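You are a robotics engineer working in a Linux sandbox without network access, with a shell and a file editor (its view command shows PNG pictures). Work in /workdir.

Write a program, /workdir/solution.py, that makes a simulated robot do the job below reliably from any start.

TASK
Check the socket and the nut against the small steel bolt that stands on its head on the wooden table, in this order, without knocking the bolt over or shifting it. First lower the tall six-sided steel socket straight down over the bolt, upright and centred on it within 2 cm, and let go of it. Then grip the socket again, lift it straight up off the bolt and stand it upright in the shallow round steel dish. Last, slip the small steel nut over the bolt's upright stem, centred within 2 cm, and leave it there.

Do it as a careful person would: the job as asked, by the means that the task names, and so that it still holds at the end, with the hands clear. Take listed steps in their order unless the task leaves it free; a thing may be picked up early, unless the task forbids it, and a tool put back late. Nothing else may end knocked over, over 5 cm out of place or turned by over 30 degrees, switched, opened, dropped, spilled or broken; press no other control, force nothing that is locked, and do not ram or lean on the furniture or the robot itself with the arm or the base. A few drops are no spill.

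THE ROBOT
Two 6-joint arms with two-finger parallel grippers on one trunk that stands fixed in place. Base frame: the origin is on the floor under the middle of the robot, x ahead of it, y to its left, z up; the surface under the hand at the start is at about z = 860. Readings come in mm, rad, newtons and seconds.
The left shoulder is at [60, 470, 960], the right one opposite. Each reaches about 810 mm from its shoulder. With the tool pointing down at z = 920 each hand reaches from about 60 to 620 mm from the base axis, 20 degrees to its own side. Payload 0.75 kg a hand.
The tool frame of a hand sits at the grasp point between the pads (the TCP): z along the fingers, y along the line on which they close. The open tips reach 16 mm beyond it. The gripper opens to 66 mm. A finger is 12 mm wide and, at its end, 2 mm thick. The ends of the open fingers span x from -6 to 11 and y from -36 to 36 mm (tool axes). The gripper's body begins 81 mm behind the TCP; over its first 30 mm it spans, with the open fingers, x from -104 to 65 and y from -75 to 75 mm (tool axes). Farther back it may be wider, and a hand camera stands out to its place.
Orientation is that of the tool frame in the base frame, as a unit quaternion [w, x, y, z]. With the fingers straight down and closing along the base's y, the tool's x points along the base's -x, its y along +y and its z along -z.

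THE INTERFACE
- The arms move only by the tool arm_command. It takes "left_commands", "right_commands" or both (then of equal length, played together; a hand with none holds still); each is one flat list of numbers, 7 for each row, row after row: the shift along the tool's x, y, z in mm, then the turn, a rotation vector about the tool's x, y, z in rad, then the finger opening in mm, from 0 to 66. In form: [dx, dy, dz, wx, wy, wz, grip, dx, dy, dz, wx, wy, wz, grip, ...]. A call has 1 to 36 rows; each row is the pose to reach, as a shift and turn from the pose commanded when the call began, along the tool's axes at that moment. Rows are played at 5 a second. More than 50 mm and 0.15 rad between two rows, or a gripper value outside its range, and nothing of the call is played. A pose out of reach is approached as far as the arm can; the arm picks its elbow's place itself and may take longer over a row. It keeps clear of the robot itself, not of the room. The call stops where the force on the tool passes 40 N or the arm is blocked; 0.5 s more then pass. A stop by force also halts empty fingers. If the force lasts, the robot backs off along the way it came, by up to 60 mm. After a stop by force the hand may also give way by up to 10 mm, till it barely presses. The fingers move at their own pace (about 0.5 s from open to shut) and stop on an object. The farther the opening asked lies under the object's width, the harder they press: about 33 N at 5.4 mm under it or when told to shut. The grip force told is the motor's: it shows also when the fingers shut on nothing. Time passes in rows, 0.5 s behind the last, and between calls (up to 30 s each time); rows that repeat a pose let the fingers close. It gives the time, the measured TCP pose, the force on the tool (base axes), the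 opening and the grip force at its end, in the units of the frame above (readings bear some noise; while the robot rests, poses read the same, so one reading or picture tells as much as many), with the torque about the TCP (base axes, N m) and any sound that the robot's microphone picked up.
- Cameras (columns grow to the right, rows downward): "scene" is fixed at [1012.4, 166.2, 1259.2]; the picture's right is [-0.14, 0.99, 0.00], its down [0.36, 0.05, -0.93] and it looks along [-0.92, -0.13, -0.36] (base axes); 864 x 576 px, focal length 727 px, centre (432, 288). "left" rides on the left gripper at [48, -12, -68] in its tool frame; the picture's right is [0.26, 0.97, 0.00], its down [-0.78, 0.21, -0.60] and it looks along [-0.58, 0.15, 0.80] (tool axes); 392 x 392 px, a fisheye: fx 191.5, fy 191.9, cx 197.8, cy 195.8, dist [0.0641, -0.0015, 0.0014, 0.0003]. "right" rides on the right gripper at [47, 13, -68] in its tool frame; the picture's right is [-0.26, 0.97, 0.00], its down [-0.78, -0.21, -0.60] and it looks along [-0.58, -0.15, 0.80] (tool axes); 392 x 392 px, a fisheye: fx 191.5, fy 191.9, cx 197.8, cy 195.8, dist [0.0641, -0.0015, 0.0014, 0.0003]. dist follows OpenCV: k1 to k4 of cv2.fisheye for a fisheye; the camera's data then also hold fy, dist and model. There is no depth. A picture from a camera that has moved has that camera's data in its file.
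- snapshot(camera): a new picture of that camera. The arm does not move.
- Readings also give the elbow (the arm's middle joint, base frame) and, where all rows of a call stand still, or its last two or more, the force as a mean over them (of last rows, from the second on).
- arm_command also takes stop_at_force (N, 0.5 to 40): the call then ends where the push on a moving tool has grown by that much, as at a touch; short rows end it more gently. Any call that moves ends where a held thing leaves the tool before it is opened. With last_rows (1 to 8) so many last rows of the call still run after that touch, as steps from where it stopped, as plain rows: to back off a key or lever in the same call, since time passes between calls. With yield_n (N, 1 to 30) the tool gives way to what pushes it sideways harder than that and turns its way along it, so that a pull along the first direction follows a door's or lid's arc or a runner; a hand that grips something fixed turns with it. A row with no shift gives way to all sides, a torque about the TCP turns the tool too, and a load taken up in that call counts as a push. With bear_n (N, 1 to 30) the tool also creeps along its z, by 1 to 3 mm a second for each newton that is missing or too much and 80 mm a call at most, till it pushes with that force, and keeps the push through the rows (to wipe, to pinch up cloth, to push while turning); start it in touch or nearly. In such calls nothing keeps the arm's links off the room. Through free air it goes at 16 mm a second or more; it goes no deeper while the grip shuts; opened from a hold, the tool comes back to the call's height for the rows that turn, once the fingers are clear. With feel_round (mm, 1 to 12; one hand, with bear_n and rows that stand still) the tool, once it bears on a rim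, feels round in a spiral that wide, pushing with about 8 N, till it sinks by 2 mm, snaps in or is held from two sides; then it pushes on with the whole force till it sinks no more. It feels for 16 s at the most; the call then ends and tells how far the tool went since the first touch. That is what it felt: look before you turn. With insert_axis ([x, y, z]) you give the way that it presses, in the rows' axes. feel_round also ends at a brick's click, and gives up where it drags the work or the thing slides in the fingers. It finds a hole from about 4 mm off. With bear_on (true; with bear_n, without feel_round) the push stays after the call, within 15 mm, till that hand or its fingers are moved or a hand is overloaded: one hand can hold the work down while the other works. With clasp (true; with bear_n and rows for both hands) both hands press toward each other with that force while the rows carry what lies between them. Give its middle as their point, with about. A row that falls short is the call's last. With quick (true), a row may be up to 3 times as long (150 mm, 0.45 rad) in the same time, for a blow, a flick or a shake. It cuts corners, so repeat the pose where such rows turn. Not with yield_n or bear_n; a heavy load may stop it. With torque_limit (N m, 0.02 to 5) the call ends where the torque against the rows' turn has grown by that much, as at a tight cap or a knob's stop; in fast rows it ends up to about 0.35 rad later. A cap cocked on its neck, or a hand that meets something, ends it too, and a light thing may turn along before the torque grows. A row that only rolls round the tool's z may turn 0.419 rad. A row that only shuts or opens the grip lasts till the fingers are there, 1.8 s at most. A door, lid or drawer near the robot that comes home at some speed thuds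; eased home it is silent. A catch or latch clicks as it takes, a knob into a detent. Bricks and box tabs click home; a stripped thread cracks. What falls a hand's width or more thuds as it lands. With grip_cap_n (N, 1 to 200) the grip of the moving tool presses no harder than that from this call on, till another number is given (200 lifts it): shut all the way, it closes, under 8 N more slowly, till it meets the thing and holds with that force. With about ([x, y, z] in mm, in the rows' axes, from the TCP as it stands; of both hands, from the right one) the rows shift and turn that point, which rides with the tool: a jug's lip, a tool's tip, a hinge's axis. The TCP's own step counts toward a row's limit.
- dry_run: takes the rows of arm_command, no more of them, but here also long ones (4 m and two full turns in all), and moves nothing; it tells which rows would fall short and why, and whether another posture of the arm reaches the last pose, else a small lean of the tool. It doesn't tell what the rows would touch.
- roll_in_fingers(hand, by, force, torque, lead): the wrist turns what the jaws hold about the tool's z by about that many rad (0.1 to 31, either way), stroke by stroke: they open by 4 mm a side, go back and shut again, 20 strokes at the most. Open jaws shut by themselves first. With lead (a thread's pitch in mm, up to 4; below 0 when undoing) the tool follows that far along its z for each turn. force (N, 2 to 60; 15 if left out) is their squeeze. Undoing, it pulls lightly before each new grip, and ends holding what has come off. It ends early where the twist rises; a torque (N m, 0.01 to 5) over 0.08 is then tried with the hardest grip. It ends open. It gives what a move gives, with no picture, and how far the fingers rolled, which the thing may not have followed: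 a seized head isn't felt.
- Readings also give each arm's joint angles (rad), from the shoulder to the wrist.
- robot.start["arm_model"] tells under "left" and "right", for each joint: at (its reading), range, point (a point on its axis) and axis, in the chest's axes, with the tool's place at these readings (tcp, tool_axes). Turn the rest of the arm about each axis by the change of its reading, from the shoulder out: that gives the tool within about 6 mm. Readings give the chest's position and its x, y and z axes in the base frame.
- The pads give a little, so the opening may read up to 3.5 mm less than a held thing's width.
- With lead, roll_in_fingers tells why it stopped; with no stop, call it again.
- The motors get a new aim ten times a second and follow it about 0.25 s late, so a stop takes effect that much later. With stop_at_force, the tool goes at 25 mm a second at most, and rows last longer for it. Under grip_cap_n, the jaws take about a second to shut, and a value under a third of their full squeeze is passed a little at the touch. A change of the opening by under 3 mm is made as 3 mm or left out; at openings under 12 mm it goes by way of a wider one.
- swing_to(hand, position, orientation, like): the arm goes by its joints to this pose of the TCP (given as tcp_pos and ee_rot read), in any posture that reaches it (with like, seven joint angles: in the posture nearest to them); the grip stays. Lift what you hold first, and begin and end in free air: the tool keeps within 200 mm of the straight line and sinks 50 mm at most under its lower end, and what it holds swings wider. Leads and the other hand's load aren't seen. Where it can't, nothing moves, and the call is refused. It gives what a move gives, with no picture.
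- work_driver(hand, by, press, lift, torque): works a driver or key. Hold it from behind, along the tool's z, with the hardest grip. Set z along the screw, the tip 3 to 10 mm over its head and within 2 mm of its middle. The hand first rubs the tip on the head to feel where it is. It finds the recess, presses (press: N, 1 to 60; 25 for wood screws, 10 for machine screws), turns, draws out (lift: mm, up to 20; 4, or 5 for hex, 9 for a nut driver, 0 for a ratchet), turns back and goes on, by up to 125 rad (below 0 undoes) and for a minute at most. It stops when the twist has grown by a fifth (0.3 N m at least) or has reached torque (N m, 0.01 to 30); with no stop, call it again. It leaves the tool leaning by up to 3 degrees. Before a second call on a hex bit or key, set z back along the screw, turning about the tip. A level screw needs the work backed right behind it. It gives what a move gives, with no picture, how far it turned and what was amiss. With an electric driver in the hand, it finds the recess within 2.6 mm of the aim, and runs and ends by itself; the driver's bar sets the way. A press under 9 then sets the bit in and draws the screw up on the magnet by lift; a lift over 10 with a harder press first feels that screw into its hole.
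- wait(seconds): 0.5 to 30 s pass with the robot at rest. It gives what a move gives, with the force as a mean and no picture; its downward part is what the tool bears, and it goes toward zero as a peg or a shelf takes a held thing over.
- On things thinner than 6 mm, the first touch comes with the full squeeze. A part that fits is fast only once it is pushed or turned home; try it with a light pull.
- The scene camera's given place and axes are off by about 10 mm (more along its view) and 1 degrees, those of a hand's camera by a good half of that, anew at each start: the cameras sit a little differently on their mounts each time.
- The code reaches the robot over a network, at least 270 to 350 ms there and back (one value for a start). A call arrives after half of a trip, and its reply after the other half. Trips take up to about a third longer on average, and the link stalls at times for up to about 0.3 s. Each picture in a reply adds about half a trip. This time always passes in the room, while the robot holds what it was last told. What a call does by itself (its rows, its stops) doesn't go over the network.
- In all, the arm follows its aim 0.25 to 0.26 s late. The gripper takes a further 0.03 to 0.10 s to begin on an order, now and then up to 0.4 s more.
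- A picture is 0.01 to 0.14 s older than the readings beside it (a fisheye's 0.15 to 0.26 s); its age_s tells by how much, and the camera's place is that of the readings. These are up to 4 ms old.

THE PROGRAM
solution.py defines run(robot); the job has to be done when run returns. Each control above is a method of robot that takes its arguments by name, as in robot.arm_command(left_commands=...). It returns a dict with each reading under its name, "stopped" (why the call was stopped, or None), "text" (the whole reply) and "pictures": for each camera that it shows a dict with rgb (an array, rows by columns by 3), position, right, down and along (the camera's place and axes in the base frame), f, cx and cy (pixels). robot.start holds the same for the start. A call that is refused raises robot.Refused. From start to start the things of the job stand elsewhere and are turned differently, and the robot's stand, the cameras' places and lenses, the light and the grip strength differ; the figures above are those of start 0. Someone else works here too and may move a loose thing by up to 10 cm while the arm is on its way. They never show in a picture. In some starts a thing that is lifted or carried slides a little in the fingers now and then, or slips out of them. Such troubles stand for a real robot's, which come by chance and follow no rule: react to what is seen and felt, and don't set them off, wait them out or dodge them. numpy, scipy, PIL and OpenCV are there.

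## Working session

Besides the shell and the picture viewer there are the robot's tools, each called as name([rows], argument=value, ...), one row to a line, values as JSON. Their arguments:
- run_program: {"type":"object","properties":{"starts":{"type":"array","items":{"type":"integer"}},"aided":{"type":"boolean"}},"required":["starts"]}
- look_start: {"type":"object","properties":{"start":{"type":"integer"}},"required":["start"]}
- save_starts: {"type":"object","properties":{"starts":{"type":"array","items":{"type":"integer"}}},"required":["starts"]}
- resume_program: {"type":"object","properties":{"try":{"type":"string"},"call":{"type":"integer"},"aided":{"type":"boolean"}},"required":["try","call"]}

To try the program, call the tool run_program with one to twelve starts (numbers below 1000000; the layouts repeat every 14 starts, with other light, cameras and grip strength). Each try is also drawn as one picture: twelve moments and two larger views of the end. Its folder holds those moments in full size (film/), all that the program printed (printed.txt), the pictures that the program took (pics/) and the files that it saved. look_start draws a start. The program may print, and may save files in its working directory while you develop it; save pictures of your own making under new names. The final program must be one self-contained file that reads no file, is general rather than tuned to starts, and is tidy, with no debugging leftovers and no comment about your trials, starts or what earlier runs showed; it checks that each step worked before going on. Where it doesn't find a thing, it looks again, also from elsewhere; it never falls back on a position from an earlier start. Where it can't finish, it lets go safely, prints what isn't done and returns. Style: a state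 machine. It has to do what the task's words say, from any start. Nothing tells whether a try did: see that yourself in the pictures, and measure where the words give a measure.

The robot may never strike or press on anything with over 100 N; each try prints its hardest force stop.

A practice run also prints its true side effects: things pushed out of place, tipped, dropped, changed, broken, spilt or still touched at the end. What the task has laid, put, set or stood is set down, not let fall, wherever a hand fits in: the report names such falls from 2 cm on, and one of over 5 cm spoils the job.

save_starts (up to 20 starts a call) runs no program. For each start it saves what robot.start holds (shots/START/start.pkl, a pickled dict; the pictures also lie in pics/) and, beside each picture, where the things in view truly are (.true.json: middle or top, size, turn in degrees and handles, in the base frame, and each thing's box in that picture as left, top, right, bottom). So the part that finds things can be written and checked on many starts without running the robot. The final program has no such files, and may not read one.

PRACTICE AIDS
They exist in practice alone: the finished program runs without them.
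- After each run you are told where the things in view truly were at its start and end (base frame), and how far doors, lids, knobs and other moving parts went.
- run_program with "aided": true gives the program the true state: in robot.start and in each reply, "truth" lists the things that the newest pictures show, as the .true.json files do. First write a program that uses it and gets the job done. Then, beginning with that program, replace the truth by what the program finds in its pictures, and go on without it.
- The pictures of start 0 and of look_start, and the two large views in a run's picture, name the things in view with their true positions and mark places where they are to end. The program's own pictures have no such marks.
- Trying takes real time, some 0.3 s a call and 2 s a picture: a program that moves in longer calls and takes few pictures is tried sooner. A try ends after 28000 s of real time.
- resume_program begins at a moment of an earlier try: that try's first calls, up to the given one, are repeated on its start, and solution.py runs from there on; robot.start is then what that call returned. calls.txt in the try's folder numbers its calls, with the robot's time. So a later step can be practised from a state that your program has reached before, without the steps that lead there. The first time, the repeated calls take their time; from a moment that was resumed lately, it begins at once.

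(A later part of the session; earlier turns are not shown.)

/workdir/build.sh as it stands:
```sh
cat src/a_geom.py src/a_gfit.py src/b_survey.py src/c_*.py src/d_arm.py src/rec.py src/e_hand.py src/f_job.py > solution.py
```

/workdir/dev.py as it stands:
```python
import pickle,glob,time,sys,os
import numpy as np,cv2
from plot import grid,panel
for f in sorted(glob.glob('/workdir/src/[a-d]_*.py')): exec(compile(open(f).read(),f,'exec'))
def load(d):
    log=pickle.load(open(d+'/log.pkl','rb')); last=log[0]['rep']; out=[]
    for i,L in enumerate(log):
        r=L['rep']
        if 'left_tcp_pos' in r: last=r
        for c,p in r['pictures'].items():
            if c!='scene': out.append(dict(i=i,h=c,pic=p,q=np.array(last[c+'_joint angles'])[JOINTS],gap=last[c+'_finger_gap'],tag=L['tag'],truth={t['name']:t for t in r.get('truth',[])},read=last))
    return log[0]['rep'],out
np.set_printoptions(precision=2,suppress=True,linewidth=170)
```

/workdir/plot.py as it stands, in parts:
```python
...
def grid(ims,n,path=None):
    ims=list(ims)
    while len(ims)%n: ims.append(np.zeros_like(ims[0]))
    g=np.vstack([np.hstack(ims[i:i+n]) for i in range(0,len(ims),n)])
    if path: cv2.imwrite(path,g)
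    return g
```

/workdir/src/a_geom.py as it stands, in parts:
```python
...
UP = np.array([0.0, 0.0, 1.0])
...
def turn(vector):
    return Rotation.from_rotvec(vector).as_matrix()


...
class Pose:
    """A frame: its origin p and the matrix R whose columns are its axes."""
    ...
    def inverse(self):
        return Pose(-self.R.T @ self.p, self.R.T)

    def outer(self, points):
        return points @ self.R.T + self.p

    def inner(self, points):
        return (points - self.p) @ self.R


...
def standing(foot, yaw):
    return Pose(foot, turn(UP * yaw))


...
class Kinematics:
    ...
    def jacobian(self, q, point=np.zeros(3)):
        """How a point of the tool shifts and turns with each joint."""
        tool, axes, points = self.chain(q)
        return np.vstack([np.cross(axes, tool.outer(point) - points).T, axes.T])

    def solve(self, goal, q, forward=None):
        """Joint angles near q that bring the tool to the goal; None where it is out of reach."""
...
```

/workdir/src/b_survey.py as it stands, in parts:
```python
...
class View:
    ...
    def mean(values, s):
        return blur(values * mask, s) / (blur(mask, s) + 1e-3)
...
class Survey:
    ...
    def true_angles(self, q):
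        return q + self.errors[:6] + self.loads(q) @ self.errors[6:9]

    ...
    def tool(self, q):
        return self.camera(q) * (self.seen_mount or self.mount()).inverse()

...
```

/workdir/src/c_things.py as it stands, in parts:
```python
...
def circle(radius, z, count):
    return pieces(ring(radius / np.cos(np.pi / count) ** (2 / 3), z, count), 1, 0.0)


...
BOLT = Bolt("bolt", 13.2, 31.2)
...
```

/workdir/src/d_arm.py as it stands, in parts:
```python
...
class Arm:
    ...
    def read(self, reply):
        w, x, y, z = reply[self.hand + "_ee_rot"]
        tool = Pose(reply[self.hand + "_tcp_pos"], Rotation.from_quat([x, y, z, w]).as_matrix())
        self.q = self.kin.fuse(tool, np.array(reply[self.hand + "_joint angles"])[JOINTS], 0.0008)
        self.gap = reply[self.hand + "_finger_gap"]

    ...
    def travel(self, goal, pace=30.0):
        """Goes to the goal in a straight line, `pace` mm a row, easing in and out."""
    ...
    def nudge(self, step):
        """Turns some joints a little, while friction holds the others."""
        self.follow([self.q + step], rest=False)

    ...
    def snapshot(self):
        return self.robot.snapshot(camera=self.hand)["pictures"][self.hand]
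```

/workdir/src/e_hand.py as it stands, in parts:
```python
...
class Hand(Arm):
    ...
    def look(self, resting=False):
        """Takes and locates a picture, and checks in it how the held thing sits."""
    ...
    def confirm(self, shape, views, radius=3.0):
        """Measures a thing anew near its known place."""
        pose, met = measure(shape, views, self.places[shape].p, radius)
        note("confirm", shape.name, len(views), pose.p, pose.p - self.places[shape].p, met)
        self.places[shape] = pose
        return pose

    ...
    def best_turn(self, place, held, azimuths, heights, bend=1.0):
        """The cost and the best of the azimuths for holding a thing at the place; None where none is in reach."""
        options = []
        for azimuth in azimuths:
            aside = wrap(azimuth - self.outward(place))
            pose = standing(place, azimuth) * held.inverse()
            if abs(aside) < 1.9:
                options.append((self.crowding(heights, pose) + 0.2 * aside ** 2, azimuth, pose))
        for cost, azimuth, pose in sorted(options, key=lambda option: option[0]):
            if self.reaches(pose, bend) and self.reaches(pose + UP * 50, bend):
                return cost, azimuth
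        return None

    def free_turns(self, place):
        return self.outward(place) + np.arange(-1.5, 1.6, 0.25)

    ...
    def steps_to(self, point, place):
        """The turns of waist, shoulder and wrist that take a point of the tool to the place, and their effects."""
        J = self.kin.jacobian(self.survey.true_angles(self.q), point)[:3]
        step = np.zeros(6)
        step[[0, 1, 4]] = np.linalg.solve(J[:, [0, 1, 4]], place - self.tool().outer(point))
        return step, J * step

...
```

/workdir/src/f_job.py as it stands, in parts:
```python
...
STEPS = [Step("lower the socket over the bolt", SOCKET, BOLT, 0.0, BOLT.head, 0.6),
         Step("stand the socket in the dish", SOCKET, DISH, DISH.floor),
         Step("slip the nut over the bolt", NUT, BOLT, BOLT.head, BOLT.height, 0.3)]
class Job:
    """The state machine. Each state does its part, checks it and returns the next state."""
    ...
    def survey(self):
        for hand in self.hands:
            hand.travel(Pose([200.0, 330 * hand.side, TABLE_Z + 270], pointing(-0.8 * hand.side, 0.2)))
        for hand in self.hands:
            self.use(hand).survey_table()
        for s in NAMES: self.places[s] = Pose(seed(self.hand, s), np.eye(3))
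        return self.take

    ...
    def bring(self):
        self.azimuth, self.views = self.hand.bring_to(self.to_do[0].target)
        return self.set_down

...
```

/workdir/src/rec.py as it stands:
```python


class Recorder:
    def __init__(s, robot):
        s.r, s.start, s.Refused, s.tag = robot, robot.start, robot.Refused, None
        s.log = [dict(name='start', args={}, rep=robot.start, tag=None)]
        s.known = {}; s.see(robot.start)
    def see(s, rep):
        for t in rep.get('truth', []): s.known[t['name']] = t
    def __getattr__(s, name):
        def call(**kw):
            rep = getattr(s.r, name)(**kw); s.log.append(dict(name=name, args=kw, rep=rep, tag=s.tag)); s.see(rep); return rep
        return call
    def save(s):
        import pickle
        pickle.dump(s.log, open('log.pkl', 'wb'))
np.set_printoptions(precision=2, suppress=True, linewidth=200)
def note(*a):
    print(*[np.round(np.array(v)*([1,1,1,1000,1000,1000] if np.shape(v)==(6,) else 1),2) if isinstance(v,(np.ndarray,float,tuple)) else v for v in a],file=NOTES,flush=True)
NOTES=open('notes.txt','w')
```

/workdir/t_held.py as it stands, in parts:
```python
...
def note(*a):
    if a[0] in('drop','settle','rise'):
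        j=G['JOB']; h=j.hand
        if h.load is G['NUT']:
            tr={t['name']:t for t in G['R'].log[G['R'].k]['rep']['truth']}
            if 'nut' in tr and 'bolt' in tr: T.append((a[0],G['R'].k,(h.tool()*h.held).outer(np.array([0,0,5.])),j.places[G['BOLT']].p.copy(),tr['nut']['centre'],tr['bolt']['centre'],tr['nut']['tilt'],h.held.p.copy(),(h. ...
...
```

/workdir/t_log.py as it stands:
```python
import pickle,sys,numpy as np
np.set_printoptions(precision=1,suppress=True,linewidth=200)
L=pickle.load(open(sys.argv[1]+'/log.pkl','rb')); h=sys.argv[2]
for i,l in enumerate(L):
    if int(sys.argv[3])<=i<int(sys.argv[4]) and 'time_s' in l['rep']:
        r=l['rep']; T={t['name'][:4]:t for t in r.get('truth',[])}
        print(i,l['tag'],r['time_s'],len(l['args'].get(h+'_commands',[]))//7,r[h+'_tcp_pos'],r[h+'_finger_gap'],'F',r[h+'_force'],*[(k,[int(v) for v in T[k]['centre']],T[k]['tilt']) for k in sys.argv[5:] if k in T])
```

```bash
cd /workdir && cat > t_scan.py <<'EOF'
import pickle,glob,sys,numpy as np,cv2
from plot import grid
np.set_printoptions(precision=2,suppress=True,linewidth=170)
ims=[]
for d in sorted(glob.glob('runs/%s_*'%sys.argv[1])):
    O=pickle.load(open(d+'/scan.pkl','rb')); im=np.full((400,400,3),255,np.uint8)
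    for r in (0.5,1,1.5): cv2.circle(im,(200,200),int(r*100),(200,200,200))
    for k,o in enumerate(O):
        tr=o['tr']; j=np.argmax(tr[:,2]<0.8); ok=tr[-1,2]<-1.5
        p=tr[j,:2]-o['single'][:2]*float(sys.argv[2])
        c=(int(200+100*p[0]),int(200-100*p[1])); cv2.circle(im,c,5,(0,170,0) if ok else (0,0,230),-1); cv2.putText(im,str(k),(c[0]+5,c[1]),0,.35,(0,0,0))
    cv2.putText(im,d[5:],(5,15),0,.5,(0,0,0)); ims.append(im)
    print(d,'contact z',np.array([o['tr'][-1,2] for o in O if o['tr'][-1,2]>-1.5]).round(1).tolist(),'\n single',[o['single'][:2].round(1).tolist() for o in O][:17],np.mean([o['met'] for o in O]))
grid(ims,4,'pics/a.png')
EOF
python3 t_scan.py 016 0; for s in 1 4 7 8; do grep -E "^(gripped|held|TROUBLE|plan)" runs/016_start$s/notes.txt | head -7 | sed 's/  */ /g'; done
```

```text
runs/016_start1 contact z [0.4, 0.3, 0.0, 0.3, -0.0, -0.4, -0.6, -0.4, 0.6, 0.3, 0.0, -0.0, -0.8, -0.6, -0.8, -1.0, -0.9, -1.1, -0.9, -1.1, -0.6, -0.8, -0.9, -1.2, -1.4, -0.7, -0.6, -0.7, -1.3, -0.5, -0.7] 
 single [[0.0, -0.1], [0.2, -0.1], [0.2, -0.0], [0.6, -0.2], [1.7, -1.5], [0.5, -0.0], [-0.8, 1.6], [0.8, 0.0], [0.2, -0.1], [1.0, 2.6], [0.5, -0.2], [0.8, -0.1], [1.7, 2.1], [1.1, -0.3], [1.4, -0.4], [1.6, -0.7], [0.4, 0.2]] 0.7964409722222223
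runs/016_start4 contact z [-0.4, -0.4, -0.5, -0.4, -0.2, -0.5, -0.6, -0.8, -0.6, -0.4, -0.7, -0.4, -0.8, -1.1, -1.0, -1.1, -1.3, -1.0, -1.2, -1.3, -1.1, -0.9, -0.9, -1.4, -1.1] 
 single [[0.8, 0.5], [0.2, -0.1], [0.2, -0.2], [0.5, -0.0], [0.3, -0.0], [0.5, 0.1], [0.5, 0.1], [0.8, 0.1], [0.1, 0.1], [0.0, 0.0], [0.0, -0.0], [0.2, 0.0], [1.2, 0.6], [0.6, -0.0], [0.4, -0.1], [1.7, 1.0], [0.0, 0.0]] 0.742249503968254
runs/016_start7 contact z [-0.5, -0.3, -0.5, -0.8, -0.5, -1.0, -0.8, -0.7, -1.0, -1.1, -1.0, -1.2, -1.2, -1.4, -1.5, -0.7, -1.1, -1.1, -1.0, -1.3, -1.2, -1.2, -1.4, -1.3, -1.2, -1.5] 
 single [[1.2, -0.4], [0.9, -0.3], [1.6, -0.4], [1.7, -0.3], [0.9, -0.2], [1.5, -0.2], [1.3, -0.5], [1.9, -0.8], [1.5, -0.3], [0.5, 0.1], [1.5, 0.4], [1.4, -0.3], [1.6, -0.2], [1.7, -0.5], [0.5, 0.3], [-0.1, 0.3], [1.4, -0.4]] 0.6175213675213675
runs/016_start8 contact z [-0.2, -0.5, -0.5, -0.5, -0.1, -0.1, -0.4, -0.6, -0.5, -0.6, -0.6, -0.7, -0.8, -0.8, -1.2, -1.0, -1.3, -1.0, -1.5, -1.4, -0.8, -0.5, -0.7, -0.9, -1.0, -1.4, -1.5, -0.7, -0.9, -0.6] 
 single [[-1.1, 0.6], [-1.1, 0.8], [-0.6, 0.7], [-0.7, 0.5], [-0.6, 0.4], [-0.7, 0.6], [-0.3, 0.2], [-0.4, 0.4], [0.2, 0.7], [0.1, 0.5], [-0.0, 0.2], [0.6, -0.1], [0.8, 0.3], [0.7, 0.2], [1.1, -0.2], [1.1, -0.0], [0.3, -0.0]] 0.7994791666666666
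plan nut [0.25 4.69 0.2 ] -0.49
gripped 17.7 [ 1.21 -0. 0.24 0. -10.72 0. ]
held nut [ -0.75 0.29 -0. 0.14 -0.12 -32.62] 0.61
held nut [ 0.01 0.04 -0.07 0.33 -4.38 -6.23] 0.56
held nut [ 0.01 0.01 0.06 0.13 20.11 1.28] 0.56
held nut [ 0.01 -0.04 0.09 -0.05 32.72 6.89] 0.63
held nut [ 0.01 0.06 0.07 0.35 23.07 -3.84] 0.56
plan nut [0.22 1.18 0.2 ] 0.31
TROUBLE take the fingers shut to 0.0 mm and not on the nut [ 351.07 -121.38 879.5 ]
plan nut [0.2 1.1 0.2] 0.13
gripped 17.9 [ 0.86 -0. -0.56 0. -12.88 0. ]
held nut [ 0.37 -0.13 -0. -0.32 0.71 -4.98] 0.95
held nut [ 0.02 -0.03 0.01 -0. 3.99 1.55] 0.95
held nut [ 0.02 -0.02 0.19 -0.2 28. -2.66] 0.79
plan nut [0.34 0.56 0.3 ] -0.42
gripped 17.9 [-0.42 -0. -1.48 0. -8.15 0. ]
held nut [ 0.14 -0.13 -0. 0.47 1.43 1.13] 0.85
held nut [ 0. 0. -0.04 0.84 5.13 -3. ] 0.8
held nut [ 0.96 -0.24 -3.18 7.78 28.48 -12.54] 0.89
held nut [ 0.01 -0.02 0.03 0.55 -8.9 -2.45] 0.89
held nut [ 0.01 0.02 -0.01 0.49 -3.42 -0.47] 0.95
plan nut [0.35 1.46 0.3 ] 0.5
TROUBLE take the fingers shut to 0.0 mm and not on the nut [322.89 -94.91 879.26]
plan nut [0.83 5.53 0.3 ] -1.63
gripped 17.8 [ 0.15 -0. 0.27 0. -1.25 0. ]
held nut [ 0.55 -0.22 -0. 0.29 1.32 -20.1 ] 0.8
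held nut [ 0.02 0.08 0.1 0.25 -8.32 5.71] 0.65
held nut [ 0.59 0.02 -2.43 0.07 -9.71 2.61] 0.8
```

View /workdir/pics/a.png

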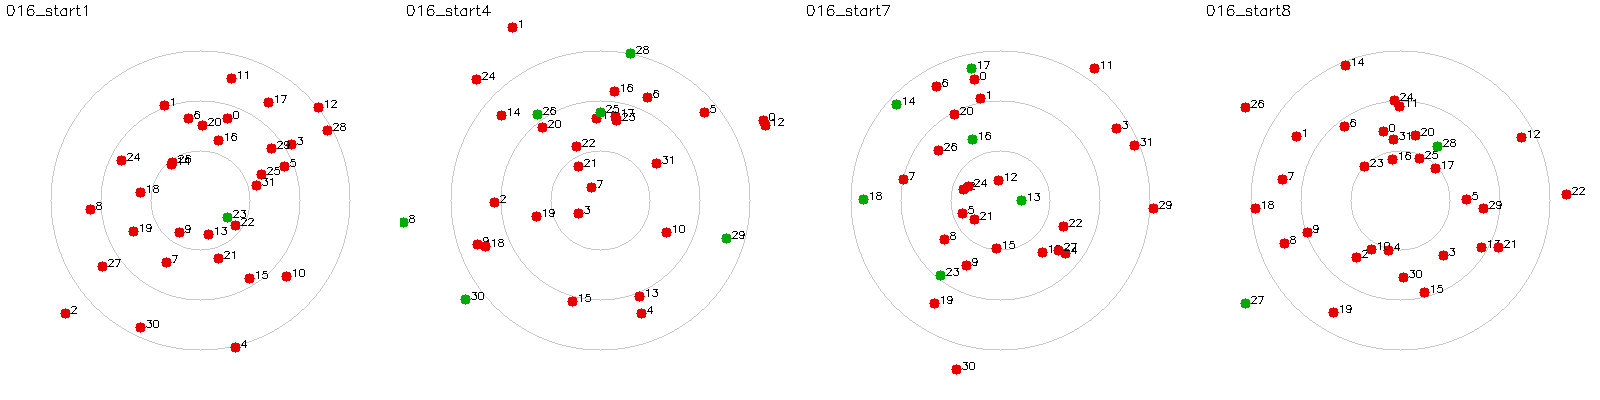

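```bash
cd /workdir && cat > t_x.py <<'EOF'
import pickle,glob,numpy as np,collections
for d in sorted(glob.glob('runs/016*'))+['runs/015_start1','runs/015_start4','runs/014_start1']:
    L=pickle.load(open(d+'/log.pkl','rb')); C=collections.Counter(); zs=collections.Counter()
    for i,l in enumerate(L):
        T={t['name']:t for t in l['rep'].get('truth',[])}
        if 'nut' in T and 'bolt' in T and 'time_s' in l['rep']:
            e=np.array(T['nut']['centre'])-T['bolt']['centre']
            if abs(e[:2]).max()<5 and T['nut']['centre'][2]<=897: C[tuple(e[:2].astype(int).tolist())]+=1; zs[T['nut']['centre'][2]]+=1
    print(d,dict(C),dict(zs))
EOF
python3 t_x.py; python3 t_log.py runs/014_start1 right 205 232 nut bolt | cut -c1-200;  python3 t_log.py runs/014_start1 left 205 232 nut bolt | cut -c1-200
```

```text
runs/016_start1 {(2, -2): 2, (2, -1): 3, (0, -1): 4, (1, -2): 4, (2, -3): 1, (0, -2): 2, (1, -1): 2, (2, 0): 1, (0, 0): 6, (1, 0): 5, (0, 1): 4, (-1, -1): 7, (-2, 0): 6, (-1, 0): 7, (-2, -1): 4, (-2, 1): 2, (-2, -2): 1, (0, 2): 2} {896.0: 44, 897.0: 19}
runs/016_start4 {(0, 2): 2, (-2, 1): 3, (-1, 0): 11, (0, 0): 4, (1, 0): 1, (-1, 2): 4, (-1, 1): 6, (-1, -2): 1, (-1, -1): 8, (-2, 0): 13, (-3, 0): 4, (-2, -1): 3, (-3, -1): 1, (-3, -2): 1, (-2, -2): 1} {896.0: 55, 897.0: 8}
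runs/016_start7 {(-2, 0): 10, (-1, 0): 12, (-1, -1): 7, (0, 1): 3, (-2, -1): 6, (-3, 0): 2, (0, 0): 4, (-1, 2): 3, (0, -2): 3, (0, -1): 1, (-1, -2): 1, (1, 2): 1, (0, 2): 2, (-1, 1): 3} {896.0: 48, 897.0: 10}
runs/016_start8 {(0, 0): 14, (0, 2): 4, (0, 1): 10, (1, 0): 6, (1, 1): 2, (0, -1): 4, (-1, 0): 5, (-2, 1): 2, (-1, 1): 6, (-2, 0): 4, (-2, -2): 2, (-2, -1): 2, (0, -2): 3} {897.0: 1, 896.0: 63}
runs/015_start1 {(0, 0): 7, (1, 0): 9, (0, -1): 2, (1, 1): 5, (0, 1): 1} {896.0: 24}
runs/015_start4 {(-1, 0): 9, (-2, -1): 8, (-2, 0): 7, (-1, 1): 5, (-2, 1): 1, (0, 1): 1, (0, 2): 1, (-1, -1): 2, (-3, -1): 1, (0, 0): 2} {897.0: 14, 896.0: 23}
runs/014_start1 {(0, -2): 3, (1, -2): 6, (1, -1): 3, (0, -1): 7, (-1, 0): 2, (0, 1): 1, (1, 0): 1, (0, 0): 13} {896.0: 18, 897.0: 1, 892.0: 1, 889.0: 1, 887.0: 1, 885.0: 1, 881.0: 1, 877.0: 1, 874.0: 1, 873.0: 1, 872.0: 2, 871.0: 7}
206 bring 363.9 0 [198.1, -322.5, 1131.7] 66.0 F [-1.5, 0.4, -0.9] ('nut', [351, 66, 910], 1) ('bolt', [346, 84, 876], 0)
208 bring 367.7 0 [198.1, -322.5, 1131.7] 66.0 F [-0.5, 0.6, -0.3] ('nut', [348, 83, 904], 2) ('bolt', [346, 84, 876], 0)
210 set_down 370.6 0 [198.1, -322.5, 1131.7] 66.0 F [-0.2, -0.1, -0.2] ('nut', [348, 83, 905], 2) ('bolt', [346, 84, 876], 0)
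211 set_down 372.0 0 [198.1, -322.5, 1131.7] 66.0 F [0.5, -0.1, 0.8] ('nut', [347, 83, 905], 2) ('bolt', [346, 84, 876], 0)
212 set_down 373.4 0 [198.1, -322.5, 1131.7] 66.0 F [-0.5, -0.5, 0.5] ('nut', [346, 85, 892], 1) ('bolt', [346, 84, 876], 1)
213 set_down 374.8 0 [198.1, -322.5, 1131.7] 66.0 F [0.0, 0.6, 0.1] ('nut', [347, 84, 889], 1) ('bolt', [346, 84, 876], 1)
214 set_down 376.2 0 [198.1, -322.5, 1131.7] 66.0 F [-0.2, -0.2, 0.0] ('nut', [347, 84, 887], 1) ('bolt', [347, 84, 876], 0)
215 set_down 377.7 0 [198.1, -322.5, 1131.7] 66.0 F [-0.8, 0.1, 0.2] ('nut', [347, 82, 885], 1) ('bolt', [347, 83, 876], 0)
216 set_down 379.1 0 [198.1, -322.5, 1131.7] 66.0 F [0.8, -0.2, -0.6] ('nut', [346, 84, 881], 1) ('bolt', [347, 84, 876], 0)
217 set_down 380.6 0 [198.1, -322.5, 1131.7] 66.0 F [0.4, 0.6, -0.5] ('nut', [347, 84, 877], 2) ('bolt', [347, 84, 876], 0)
218 set_down 382.1 0 [198.1, -322.5, 1131.7] 66.0 F [-0.1, -0.6, -0.6] ('nut', [347, 83, 874], 2) ('bolt', [347, 83, 876], 0)
219 set_down 383.5 0 [198.1, -322.5, 1131.7] 66.0 F [0.6, 0.0, -0.2] ('nut', [347, 83, 873], 2) ('bolt', [347, 83, 876], 0)
220 set_down 384.9 0 [198.1, -322.5, 1131.7] 66.0 F [0.0, -0.8, 0.5] ('nut', [347, 83, 872], 2) ('bolt', [347, 83, 876], 0)
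221 set_down 386.3 0 [198.1, -322.5, 1131.7] 66.0 F [-0.1, -0.2, 0.7] ('nut', [347, 83, 872], 2) ('bolt', [347, 83, 876], 0)
223 set_down 390.5 0 [198.1, -322.5, 1131.7] 66.0 F [0.1, 0.1, -0.9] ('nut', [347, 83, 871], 0) ('bolt', [347, 83, 876], 0)
224 set_down 391.9 0 [198.1, -322.5, 1131.7] 66.0 F [0.0, -0.4, 0.3] ('nut', [347, 83, 871], 0) ('bolt', [347, 83, 876], 0)
225 set_down 393.4 0 [198.1, -322.5, 1131.7] 66.0 F [0.8, 0.3, -0.2] ('nut', [347, 83, 871], 0) ('bolt', [347, 83, 876], 0)
226 set_down 394.8 0 [198.1, -322.5, 1131.7] 66.0 F [0.7, 1.0, -0.2] ('nut', [347, 83, 871], 0) ('bolt', [347, 83, 876], 0)
227 set_down 398.0 0 [198.1, -322.5, 1131.7] 66.0 F [-0.2, -0.5, 0.2] ('nut', [347, 83, 871], 0) ('bolt', [347, 83, 876], 0)
229 finish 403.0 0 [198.1, -322.5, 1131.7] 66.0 F [0.7, 0.4, 0.7] ('nut', [347, 83, 871], 0) ('bolt', [347, 83, 876], 0)
230 finish 407.4 0 [198.1, -322.5, 1131.7] 66.0 F [1.0, 0.6, -1.4] ('nut', [347, 83, 871], 0) ('bolt', [347, 83, 876], 0)
206 bring 363.9 5 [356.0, 67.2, 921.9] 17.7 F [-4.5, 6.3, -5.1] ('nut', [351, 66, 910], 1) ('bolt', [346, 84, 876], 0)
208 bring 367.7 7 [352.3, 84.3, 916.1] 17.7 F [0.2, -1.7, -2.6] ('nut', [348, 83, 904], 2) ('bolt', [346, 84, 876], 0)
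210 set_down 370.6 3 [352.1, 84.5, 916.4] 17.7 F [2.8, -3.1, -1.1] ('nut', [348, 83, 905], 2) ('bolt', [346, 84, 876], 0)
211 set_down 372.0 3 [351.9, 84.4, 916.5] 17.7 F [1.5, -1.1, -2.5] ('nut', [347, 83, 905], 2) ('bolt', [346, 84, 876], 0)
212 set_down 373.4 3 [350.6, 85.9, 904.6] 17.7 F [-5.1, 8.7, 0.6] ('nut', [346, 85, 892], 1) ('bolt', [346, 84, 876], 1)
213 set_down 374.8 3 [351.4, 85.4, 901.3] 17.7 F [-0.8, -0.2, 3.5] ('nut', [347, 84, 889], 1) ('bolt', [346, 84, 876], 1)
214 set_down 376.2 3 [351.5, 85.0, 899.1] 17.7 F [-2.8, 5.3, 3.3] ('nut', [347, 84, 887], 1) ('bolt', [347, 84, 876], 0)
215 set_down 377.7 3 [352.2, 83.6, 897.5] 17.7 F [0.2, -0.9, 5.3] ('nut', [347, 82, 885], 1) ('bolt', [347, 83, 876], 0)
216 set_down 379.1 3 [351.1, 85.2, 893.3] 17.7 F [-6.3, 7.3, 0.9] ('nut', [346, 84, 881], 1) ('bolt', [347, 84, 876], 0)
217 set_down 380.6 3 [351.7, 85.1, 889.2] 17.7 F [-2.5, 3.0, 3.6] ('nut', [347, 84, 877], 2) ('bolt', [347, 84, 876], 0)
218 set_down 382.1 3 [351.2, 84.0, 886.4] 17.7 F [-4.3, 8.0, 1.5] ('nut', [347, 83, 874], 2) ('bolt', [347, 83, 876], 0)
219 set_down 383.5 3 [351.8, 84.0, 884.7] 17.7 F [-1.9, 1.7, 3.9] ('nut', [347, 83, 873], 2) ('bolt', [347, 83, 876], 0)
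220 set_down 384.9 3 [351.8, 84.1, 884.4] 17.7 F [-2.2, 2.6, 2.5] ('nut', [347, 83, 872], 2) ('bolt', [347, 83, 876], 0)
221 set_down 386.3 3 [351.7, 84.3, 884.1] 17.7 F [-0.9, 2.1, 3.8] ('nut', [347, 83, 872], 2) ('bolt', [347, 83, 876], 0)
223 set_down 390.5 7 [352.0, 84.7, 882.5] 38.4 F [-3.3, 4.4, 3.3] ('nut', [347, 83, 871], 0) ('bolt', [347, 83, 876], 0)
224 set_down 391.9 3 [351.5, 86.2, 883.5] 38.4 F [1.0, -0.9, -9.3] ('nut', [347, 83, 871], 0) ('bolt', [347, 83, 876], 0)
225 set_down 393.4 3 [352.4, 84.3, 890.7] 38.4 F [6.5, -8.9, -5.3] ('nut', [347, 83, 871], 0) ('bolt', [347, 83, 876], 0)
226 set_down 394.8 3 [352.7, 83.5, 896.6] 38.4 F [8.2, -11.5, -4.8] ('nut', [347, 83, 871], 0) ('bolt', [347, 83, 876], 0)
227 set_down 398.0 12 [351.5, 86.1, 930.8] 38.4 F [-2.7, 6.0, -4.4] ('nut', [347, 83, 871], 0) ('bolt', [347, 83, 876], 0)
229 finish 403.0 13 [351.8, 84.7, 1127.4] 38.4 F [-6.6, 8.4, -10.4] ('nut', [347, 83, 871], 0) ('bolt', [347, 83, 876], 0)
230 finish 407.4 18 [197.2, 340.8, 1131.5] 38.4 F [-2.8, 0.2, -0.3] ('nut', [347, 83, 871], 0) ('bolt', [347, 83, 876], 0)
```

```bash
cd /workdir && sed -n '215,222p' runs/014_start1/calls.txt | cut -c1-150; head -3 runs/014_start1/calls.txt | cut -c1-200; cat > solution.py <<'EOF'
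import numpy as np, pickle
from scipy.spatial.transform import Rotation
def run(robot):
    r=robot.start; out=[]
    w,x,y,z=r['left_ee_rot']; R=Rotation.from_quat([x,y,z,w]).as_matrix()
    a=-R[:,0]*[1,1,0]; a/=np.linalg.norm(a); b=np.cross([0,0,1],a)
    last=np.zeros(3)
    for k in range(14):
        d=(3.0*np.cos(k*np.pi/3)*a+2.0*np.sin(k*np.pi/3)*b)*(1.0 if k<7 else 1.3)+[0,0,3.0]
        s=R.T@(d-last); last=d
        rep=robot.arm_command(left_commands=[float(v) for f in (.5,1,1,1) for v in (*(s*f),0,0,0,0)])
        pic=robot.snapshot(camera='left')
        out.append((rep,pic))
    pickle.dump(out,open('out.pkl','wb'))
EOF
```

```text
215 377.7 s arm_command
216 379.1 s arm_command
217 380.6 s arm_command
218 382.1 s arm_command
219 383.5 s arm_command
220 384.9 s arm_command
221 386.3 s arm_command
222 386.6 s snapshot
1 4.4 s arm_command
2 8.5 s arm_command
3 11.8 s arm_command
```

resume_program(try="runs/014_start1", call=219, aided=true)

```text
start 1: the program ran to its end; ended at 413 s after 28 calls; force stops 0; side effects: dish nut is still touched; picture: runs/017_start1/film.png
truly, at the start (base frame, mm): deep plug socket middle [290.0, 157.0, 892.0], turned -98.0 degrees; bolt middle [343.0, 87.0, 876.0], turned -98.0 degrees; parts dish middle [474.0, 79.0, 873.0], turned 16.0 degrees; nut middle [300.0, -4.0, 865.0], turned -152.0 degrees; mixing cup middle [300.0, -200.0, 911.0], turned -90.0 degrees; two-cycle oil bottle cap middle [500.0, -200.0, 1004.0], turned -90.0 degrees; shop rag middle [302.0, -272.0, 865.0], its own corners [[343.0, -258.0, 861.0], [337.0, -255.0, 862.0], [327.0, -253.0, 861.0], [333.0, -223.0, 865.0]], 33% lying open; two-cycle oil bottle middle [500.0, -200.0, 935.0], turned -90.0 degrees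; stir stick middle [240.0, -330.0, 863.0], turned -90.0 degrees; coolant overflow tank middle [610.0, -80.0, 920.0], turned -90.0 degrees; coolant bottle cap middle [560.0, -310.0, 1004.0], turned -90.0 degrees; mixing fuel bottle cap middle [450.0, -410.0, 1004.0], turned -90.0 degrees; coolant bottle middle [560.0, -310.0, 935.0], turned -90.0 degrees; mixing fuel bottle middle [450.0, -410.0, 935.0], turned -90.0 degrees
truly, at the end (base frame, mm): deep plug socket middle [475.0, 78.0, 896.0], turned -103.0 degrees; bolt middle [350.0, 83.0, 876.0], turned -100.0 degrees; parts dish middle [474.0, 79.0, 873.0], turned 15.0 degrees; nut middle [351.0, 83.0, 873.0], turned -100.0 degrees; stir stick middle [240.0, -330.0, 863.0], turned -90.0 degrees; mixing cup middle [300.0, -200.0, 911.0], turned -90.0 degrees; mixing fuel bottle cap middle [450.0, -410.0, 1004.0], turned -90.0 degrees; shop rag middle [302.0, -272.0, 865.0], its own corners [[343.0, -258.0, 861.0], [337.0, -255.0, 862.0], [327.0, -253.0, 861.0], [333.0, -223.0, 865.0]], 33% lying open; coolant overflow tank middle [610.0, -80.0, 920.0], turned -90.0 degrees; two-cycle oil bottle middle [500.0, -200.0, 935.0], turned -90.0 degrees; mixing fuel bottle middle [450.0, -410.0, 935.0], turned -90.0 degrees; two-cycle oil bottle cap middle [500.0, -200.0, 1004.0], turned -90.0 degrees; rubber stamp middle [620.0, 300.0, 899.0], turned -180.0 degrees; coolant bottle cap middle [560.0, -310.0, 1004.0], turned -90.0 degrees; service card middle [600.0, 400.0, 861.0], turned -180.0 degrees; coolant bottle middle [560.0, -310.0, 935.0], turned -90.0 degrees
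```

```bash
cd /workdir && ls runs/017_start1
cat > t_x.py <<'EOF'
from dev import *
from replay import draw
O=pickle.load(open('runs/017_start1/out.pkl','rb')); ims=[]
for rep,pic in O:
    T={t['name']:t for t in rep['truth']}
    print(rep['left_tcp_pos'],T['nut']['centre'],T['bolt']['centre'],T['bolt']['tilt'],T['nut']['tilt'])
    im=pic['pictures']['left']['rgb'][...,::-1]
    ims.append(cv2.resize(im[140:260,135:255],(300,300),interpolation=cv2.INTER_CUBIC))
grid(ims[:10],5,'pics/a.png')
EOF
python3 t_x.py
```

```text
calls.txt
film
film.png
out.pkl
pics
printed.txt
solution.py
[353.1, 84.1, 884.8] [348.0, 83.0, 873.0] [348.0, 83.0, 876.0] 0 2
[354.3, 84.4, 885.2] [349.0, 83.0, 873.0] [349.0, 83.0, 876.0] 0 2
[353.4, 85.7, 883.4] [349.0, 84.0, 872.0] [349.0, 84.0, 876.0] 2 2
[353.4, 85.7, 883.4] [349.0, 84.0, 872.0] [349.0, 84.0, 876.0] 2 2
[352.3, 84.5, 883.5] [347.0, 83.0, 872.0] [348.0, 84.0, 876.0] 0 2
[352.0, 84.9, 883.7] [347.0, 84.0, 872.0] [347.0, 84.0, 876.0] 0 2
[353.0, 83.8, 885.3] [348.0, 83.0, 873.0] [348.0, 83.0, 876.0] 0 2
[354.5, 84.9, 885.4] [350.0, 84.0, 873.0] [350.0, 84.0, 876.0] 0 2
[354.0, 86.2, 883.5] [349.0, 85.0, 872.0] [349.0, 85.0, 876.0] 0 2
[353.9, 86.2, 883.5] [349.0, 85.0, 872.0] [349.0, 85.0, 876.0] 1 2
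[353.2, 86.0, 883.6] [348.0, 85.0, 872.0] [349.0, 85.0, 876.0] 1 2
[352.9, 84.7, 885.4] [348.0, 84.0, 874.0] [348.0, 84.0, 876.0] 0 2
[353.8, 83.3, 885.6] [349.0, 82.0, 873.0] [349.0, 82.0, 876.0] 0 2
[355.4, 84.4, 885.5] [351.0, 83.0, 873.0] [350.0, 83.0, 876.0] 0 2
```

View /workdir/pics/a.png

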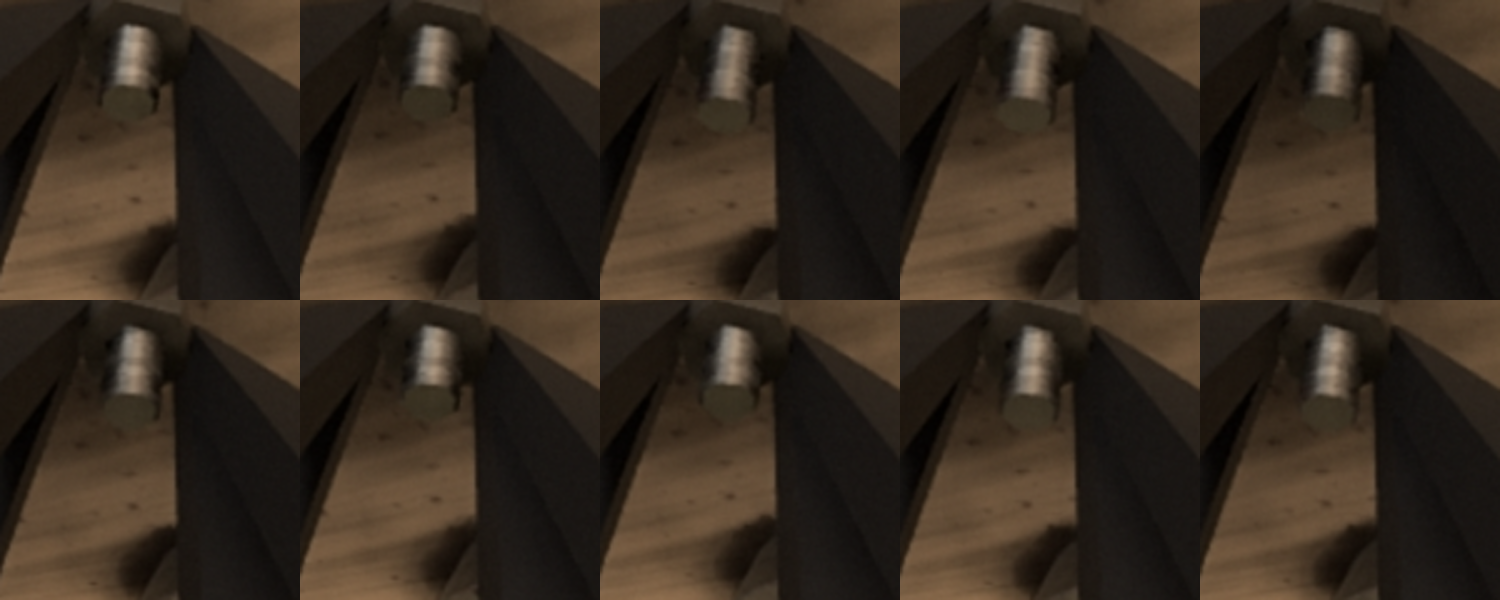

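```bash
cd /workdir
cat > exp13.py <<'EOF'
STEPS[:]=STEPS[2:]
def truth(job):
    k=job.robot.known; return (np.array(k['nut']['centre'])-k['bolt']['centre']).astype(int).tolist(),k['nut']['tilt'],k['bolt']['tilt'],k['bolt']['centre'][:2]
def set_down(self):
    hand=self.hand
    for trial,tilt in enumerate((0.21,0.21,0.15,0.15,0.28,0.28,0.21,None)):
        if trial: self.bring()
        target=hand.confirm(BOLT,self.views).p
        F=standing(target+UP*31.4,self.azimuth); foot=hand.held.p
        def show(w): note('X',trial,w,F.inner(hand.tool().outer(foot)),*truth(self))
        hand.travel(F*Pose([-1.5*bool(tilt),0,7],turn([0,-(tilt or 0),0]))*hand.held.inverse(),8.0)
        hand.look(); foot=hand.held.p
        goal=F.outer(np.array([-1.5,0,-0.65]) if tilt else np.zeros(3))
        for _ in range(12):
            step,effects=hand.steps_to(foot,goal); e=effects[:,[0,4]].sum(1)@F.R
            if abs(e[0])<0.5 and abs(e[1])<0.25: break
            hand.nudge(step*[abs(e[1])>0.2,0,0,0,abs(e[0])>0.4,0])
        show('settled tilt %s'%tilt)
        for _ in range(5):
            z=hand.tool().outer(foot)[2]
            hand.nudge(hand.steps_to(foot,goal-UP*2.0)[0]*[0,1,0,0,0,0]); show('touch')
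            if hand.tool().outer(foot)[2]<goal[2]+0.5 or hand.tool().outer(foot)[2]<goal[2]+2.3 and z-hand.tool().outer(foot)[2]<0.3: break
        if tilt is None:
            r=self.robot.arm_command(**{hand.hand+'_commands':[0,0,0,0,0,0,0]*3},bear_n=4,feel_round=2,insert_axis=[float(v) for v in -hand.tool().R[2]])
            hand.read(r); show('felt'); note('X',r['text'].splitlines()[-2:]); break
        for _ in range(4):
            x=F.inner(hand.tool().outer(foot))[0]
            if x>0.8: break
            step=np.zeros(6); J=hand.kin.jacobian(hand.survey.true_angles(hand.q),foot)[:3]
            step[[0,4]]=np.linalg.solve(J[:2,[0,4]],F.R[:2,0]*(1.4-x))
            hand.nudge(step); show('hook')
        for _ in range(3):
            p=F.inner(hand.tool().outer(foot))
            if p[2]<-2.5: break
            step=hand.steps_to(foot,F.outer(np.array([1.2,p[1],-4.0])))[0]
            hand.nudge(step); show('drop')
        for _ in range(5):
            if F.inner(hand.tool().outer(foot))[2]>4: break
            hand.nudge(hand.steps_to(foot,F.outer(np.array([0,0,9.0])))[0])
        show('out')
        if self.robot.known['bolt']['tilt']>20: break
        hand.look()
Job.set_down=set_down
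EOF
sed -i 's/if abs(aside) < 1.9:/if abs(aside) < 1.9:/; s/return self.outward(place) + np.arange(-1.5, 1.6, 0.25)/return self.outward(place) + np.arange(-0.25, 0.26, 0.25)/' src/e_hand.py
sh build.sh && cat exp13.py >> solution.py
```

```text
(no output)
```

run_program(starts=[1,7], aided=true)

```text
start 1: the program ran to its end; ended at 378 s after 216 calls; force stops 0; side effects: dish nut is still touched; picture: runs/018_start1/film.png
truly, at the start (base frame, mm): deep plug socket middle [290.0, 157.0, 892.0], turned -98.0 degrees; bolt middle [343.0, 87.0, 876.0], turned -98.0 degrees; parts dish middle [474.0, 79.0, 873.0], turned 16.0 degrees; nut middle [300.0, -4.0, 865.0], turned -152.0 degrees; mixing cup middle [300.0, -200.0, 911.0], turned -90.0 degrees; two-cycle oil bottle cap middle [500.0, -200.0, 1004.0], turned -90.0 degrees; shop rag middle [302.0, -272.0, 865.0], its own corners [[343.0, -258.0, 861.0], [337.0, -255.0, 862.0], [327.0, -253.0, 861.0], [333.0, -223.0, 865.0]], 33% lying open; two-cycle oil bottle middle [500.0, -200.0, 935.0], turned -90.0 degrees; stir stick middle [240.0, -330.0, 863.0], turned -90.0 degrees; coolant overflow tank middle [610.0, -80.0, 920.0], turned -90.0 degrees; coolant bottle cap middle [560.0, -310.0, 1004.0], turned -90.0 degrees; mixing fuel bottle cap middle [450.0, -410.0, 1004.0], turned -90.0 degrees; coolant bottle middle [560.0, -310.0, 935.0], turned -90.0 degrees; mixing fuel bottle middle [450.0, -410.0, 935.0], turned -90.0 degrees
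truly, at the end (base frame, mm): deep plug socket middle [290.0, 157.0, 892.0], turned -98.0 degrees; bolt middle [348.0, 81.0, 876.0], turned -97.0 degrees; parts dish middle [474.0, 79.0, 873.0], turned 16.0 degrees; nut middle [349.0, 79.0, 896.0], turned -124.0 degrees; stir stick middle [240.0, -330.0, 863.0], turned -90.0 degrees; mixing cup middle [300.0, -200.0, 911.0], turned -90.0 degrees; mixing fuel bottle cap middle [450.0, -410.0, 1004.0], turned -90.0 degrees; shop rag middle [302.0, -272.0, 865.0], its own corners [[343.0, -258.0, 861.0], [337.0, -255.0, 862.0], [327.0, -253.0, 861.0], [333.0, -223.0, 865.0]], 33% lying open; coolant overflow tank middle [610.0, -80.0, 920.0], turned -90.0 degrees; two-cycle oil bottle middle [500.0, -200.0, 935.0], turned -90.0 degrees; two-cycle oil bottle cap middle [500.0, -200.0, 1004.0], turned -90.0 degrees; mixing fuel bottle middle [450.0, -410.0, 935.0], turned -90.0 degrees; rubber stamp middle [620.0, 300.0, 899.0], turned -180.0 degrees; coolant bottle cap middle [560.0, -310.0, 1004.0], turned -90.0 degrees; service card middle [600.0, 400.0, 861.0], turned -180.0 degrees; coolant bottle middle [560.0, -310.0, 935.0], turned -90.0 degrees
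Not done: slip the nut over the bolt

start 7: the program crashed; ended at 147 s after 83 calls; force stops 0; side effects: dish nut is still touched; picture: runs/018_start7/film.png
truly, at the start (base frame, mm): deep plug socket middle [292.0, 103.0, 892.0], turned -79.0 degrees; bolt middle [425.0, -17.0, 876.0], turned -44.0 degrees; parts dish middle [574.0, 65.0, 873.0], turned 115.0 degrees; nut middle [321.0, -88.0, 865.0], turned -28.0 degrees; mixing cup middle [300.0, -250.0, 911.0], turned -90.0 degrees; two-cycle oil bottle cap middle [500.0, -250.0, 1004.0], turned -90.0 degrees; shop rag middle [302.0, -322.0, 865.0], its own corners [[343.0, -308.0, 861.0], [337.0, -305.0, 862.0], [327.0, -303.0, 861.0], [333.0, -273.0, 865.0]], 33% lying open; two-cycle oil bottle middle [500.0, -250.0, 935.0], turned -90.0 degrees; stir stick middle [240.0, -380.0, 863.0], turned -90.0 degrees; rubber stamp middle [620.0, 250.0, 899.0], turned 180.0 degrees; coolant overflow tank middle [610.0, -130.0, 920.0], turned -90.0 degrees; coolant bottle cap middle [560.0, -360.0, 1004.0], turned -90.0 degrees; mixing fuel bottle cap middle [450.0, -460.0, 1004.0], turned -90.0 degrees; service card middle [600.0, 350.0, 861.0], turned 180.0 degrees; coolant bottle middle [560.0, -360.0, 935.0], turned -90.0 degrees; mixing fuel bottle middle [450.0, -460.0, 935.0], turned -90.0 degrees
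truly, at the end (base frame, mm): deep plug socket middle [292.0, 103.0, 892.0], turned -79.0 degrees; bolt middle [426.0, -16.0, 876.0], turned -46.0 degrees; parts dish middle [574.0, 65.0, 873.0], turned 115.0 degrees; nut middle [425.0, -14.0, 916.0], turned 7.0 degrees; coolant overflow tank middle [610.0, -130.0, 920.0], turned -90.0 degrees; two-cycle oil bottle middle [500.0, -250.0, 935.0], turned -90.0 degrees; two-cycle oil bottle cap middle [500.0, -250.0, 1004.0], turned -90.0 degrees; mixing cup middle [300.0, -250.0, 911.0], turned -90.0 degrees; shop rag middle [302.0, -322.0, 865.0], its own corners [[343.0, -308.0, 861.0], [337.0, -305.0, 862.0], [327.0, -303.0, 861.0], [333.0, -273.0, 865.0]], 33% lying open; rubber stamp middle [620.0, 250.0, 899.0], turned 180.0 degrees; coolant bottle middle [560.0, -360.0, 935.0], turned -90.0 degrees; stir stick middle [240.0, -380.0, 863.0], turned -90.0 degrees; service card middle [600.0, 350.0, 861.0], turned 180.0 degrees
Traceback (most recent call last):
  File "solution.py", line 1221, in run
    try: Job(robot).run()
         ~~~~~~~~~~~~~~^^
  File "solution.py", line 1210, in run
    state = state()
  File "solution.py", line 1258, in set_down
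    hand.nudge(step); show('hook')
    ~~~~~~~~~~^^^^^^
  File "solution.py", line 825, in nudge
    self.follow([self.q + step], rest=False)
    ~~~~~~~~~~~^^^^^^^^^^^^^^^^^^^^^^^^^^^^^
  File "solution.py", line 797, in follow
    self.send(aims + [push] * 2 + [path[-1] + lag] * rest)
    ~~~~~~~~~^^^^^^^^^^^^^^^^^^^^^^^^^^^^^^^^^^^^^^^^^^^^^
  File "solution.py", line 781, in send
    reply = self.robot.arm_command(**{self.hand + "_commands": [float(v) for v in rows]}, **options)
  File "solution.py", line 846, in call
    rep = getattr(s.r, name)(**kw); s.log.append(dict(name=name, args=kw, rep=rep, tag=s.tag)); s.see(rep); return rep
Refused: row 1 steps farther than a row can; nothing moved
```

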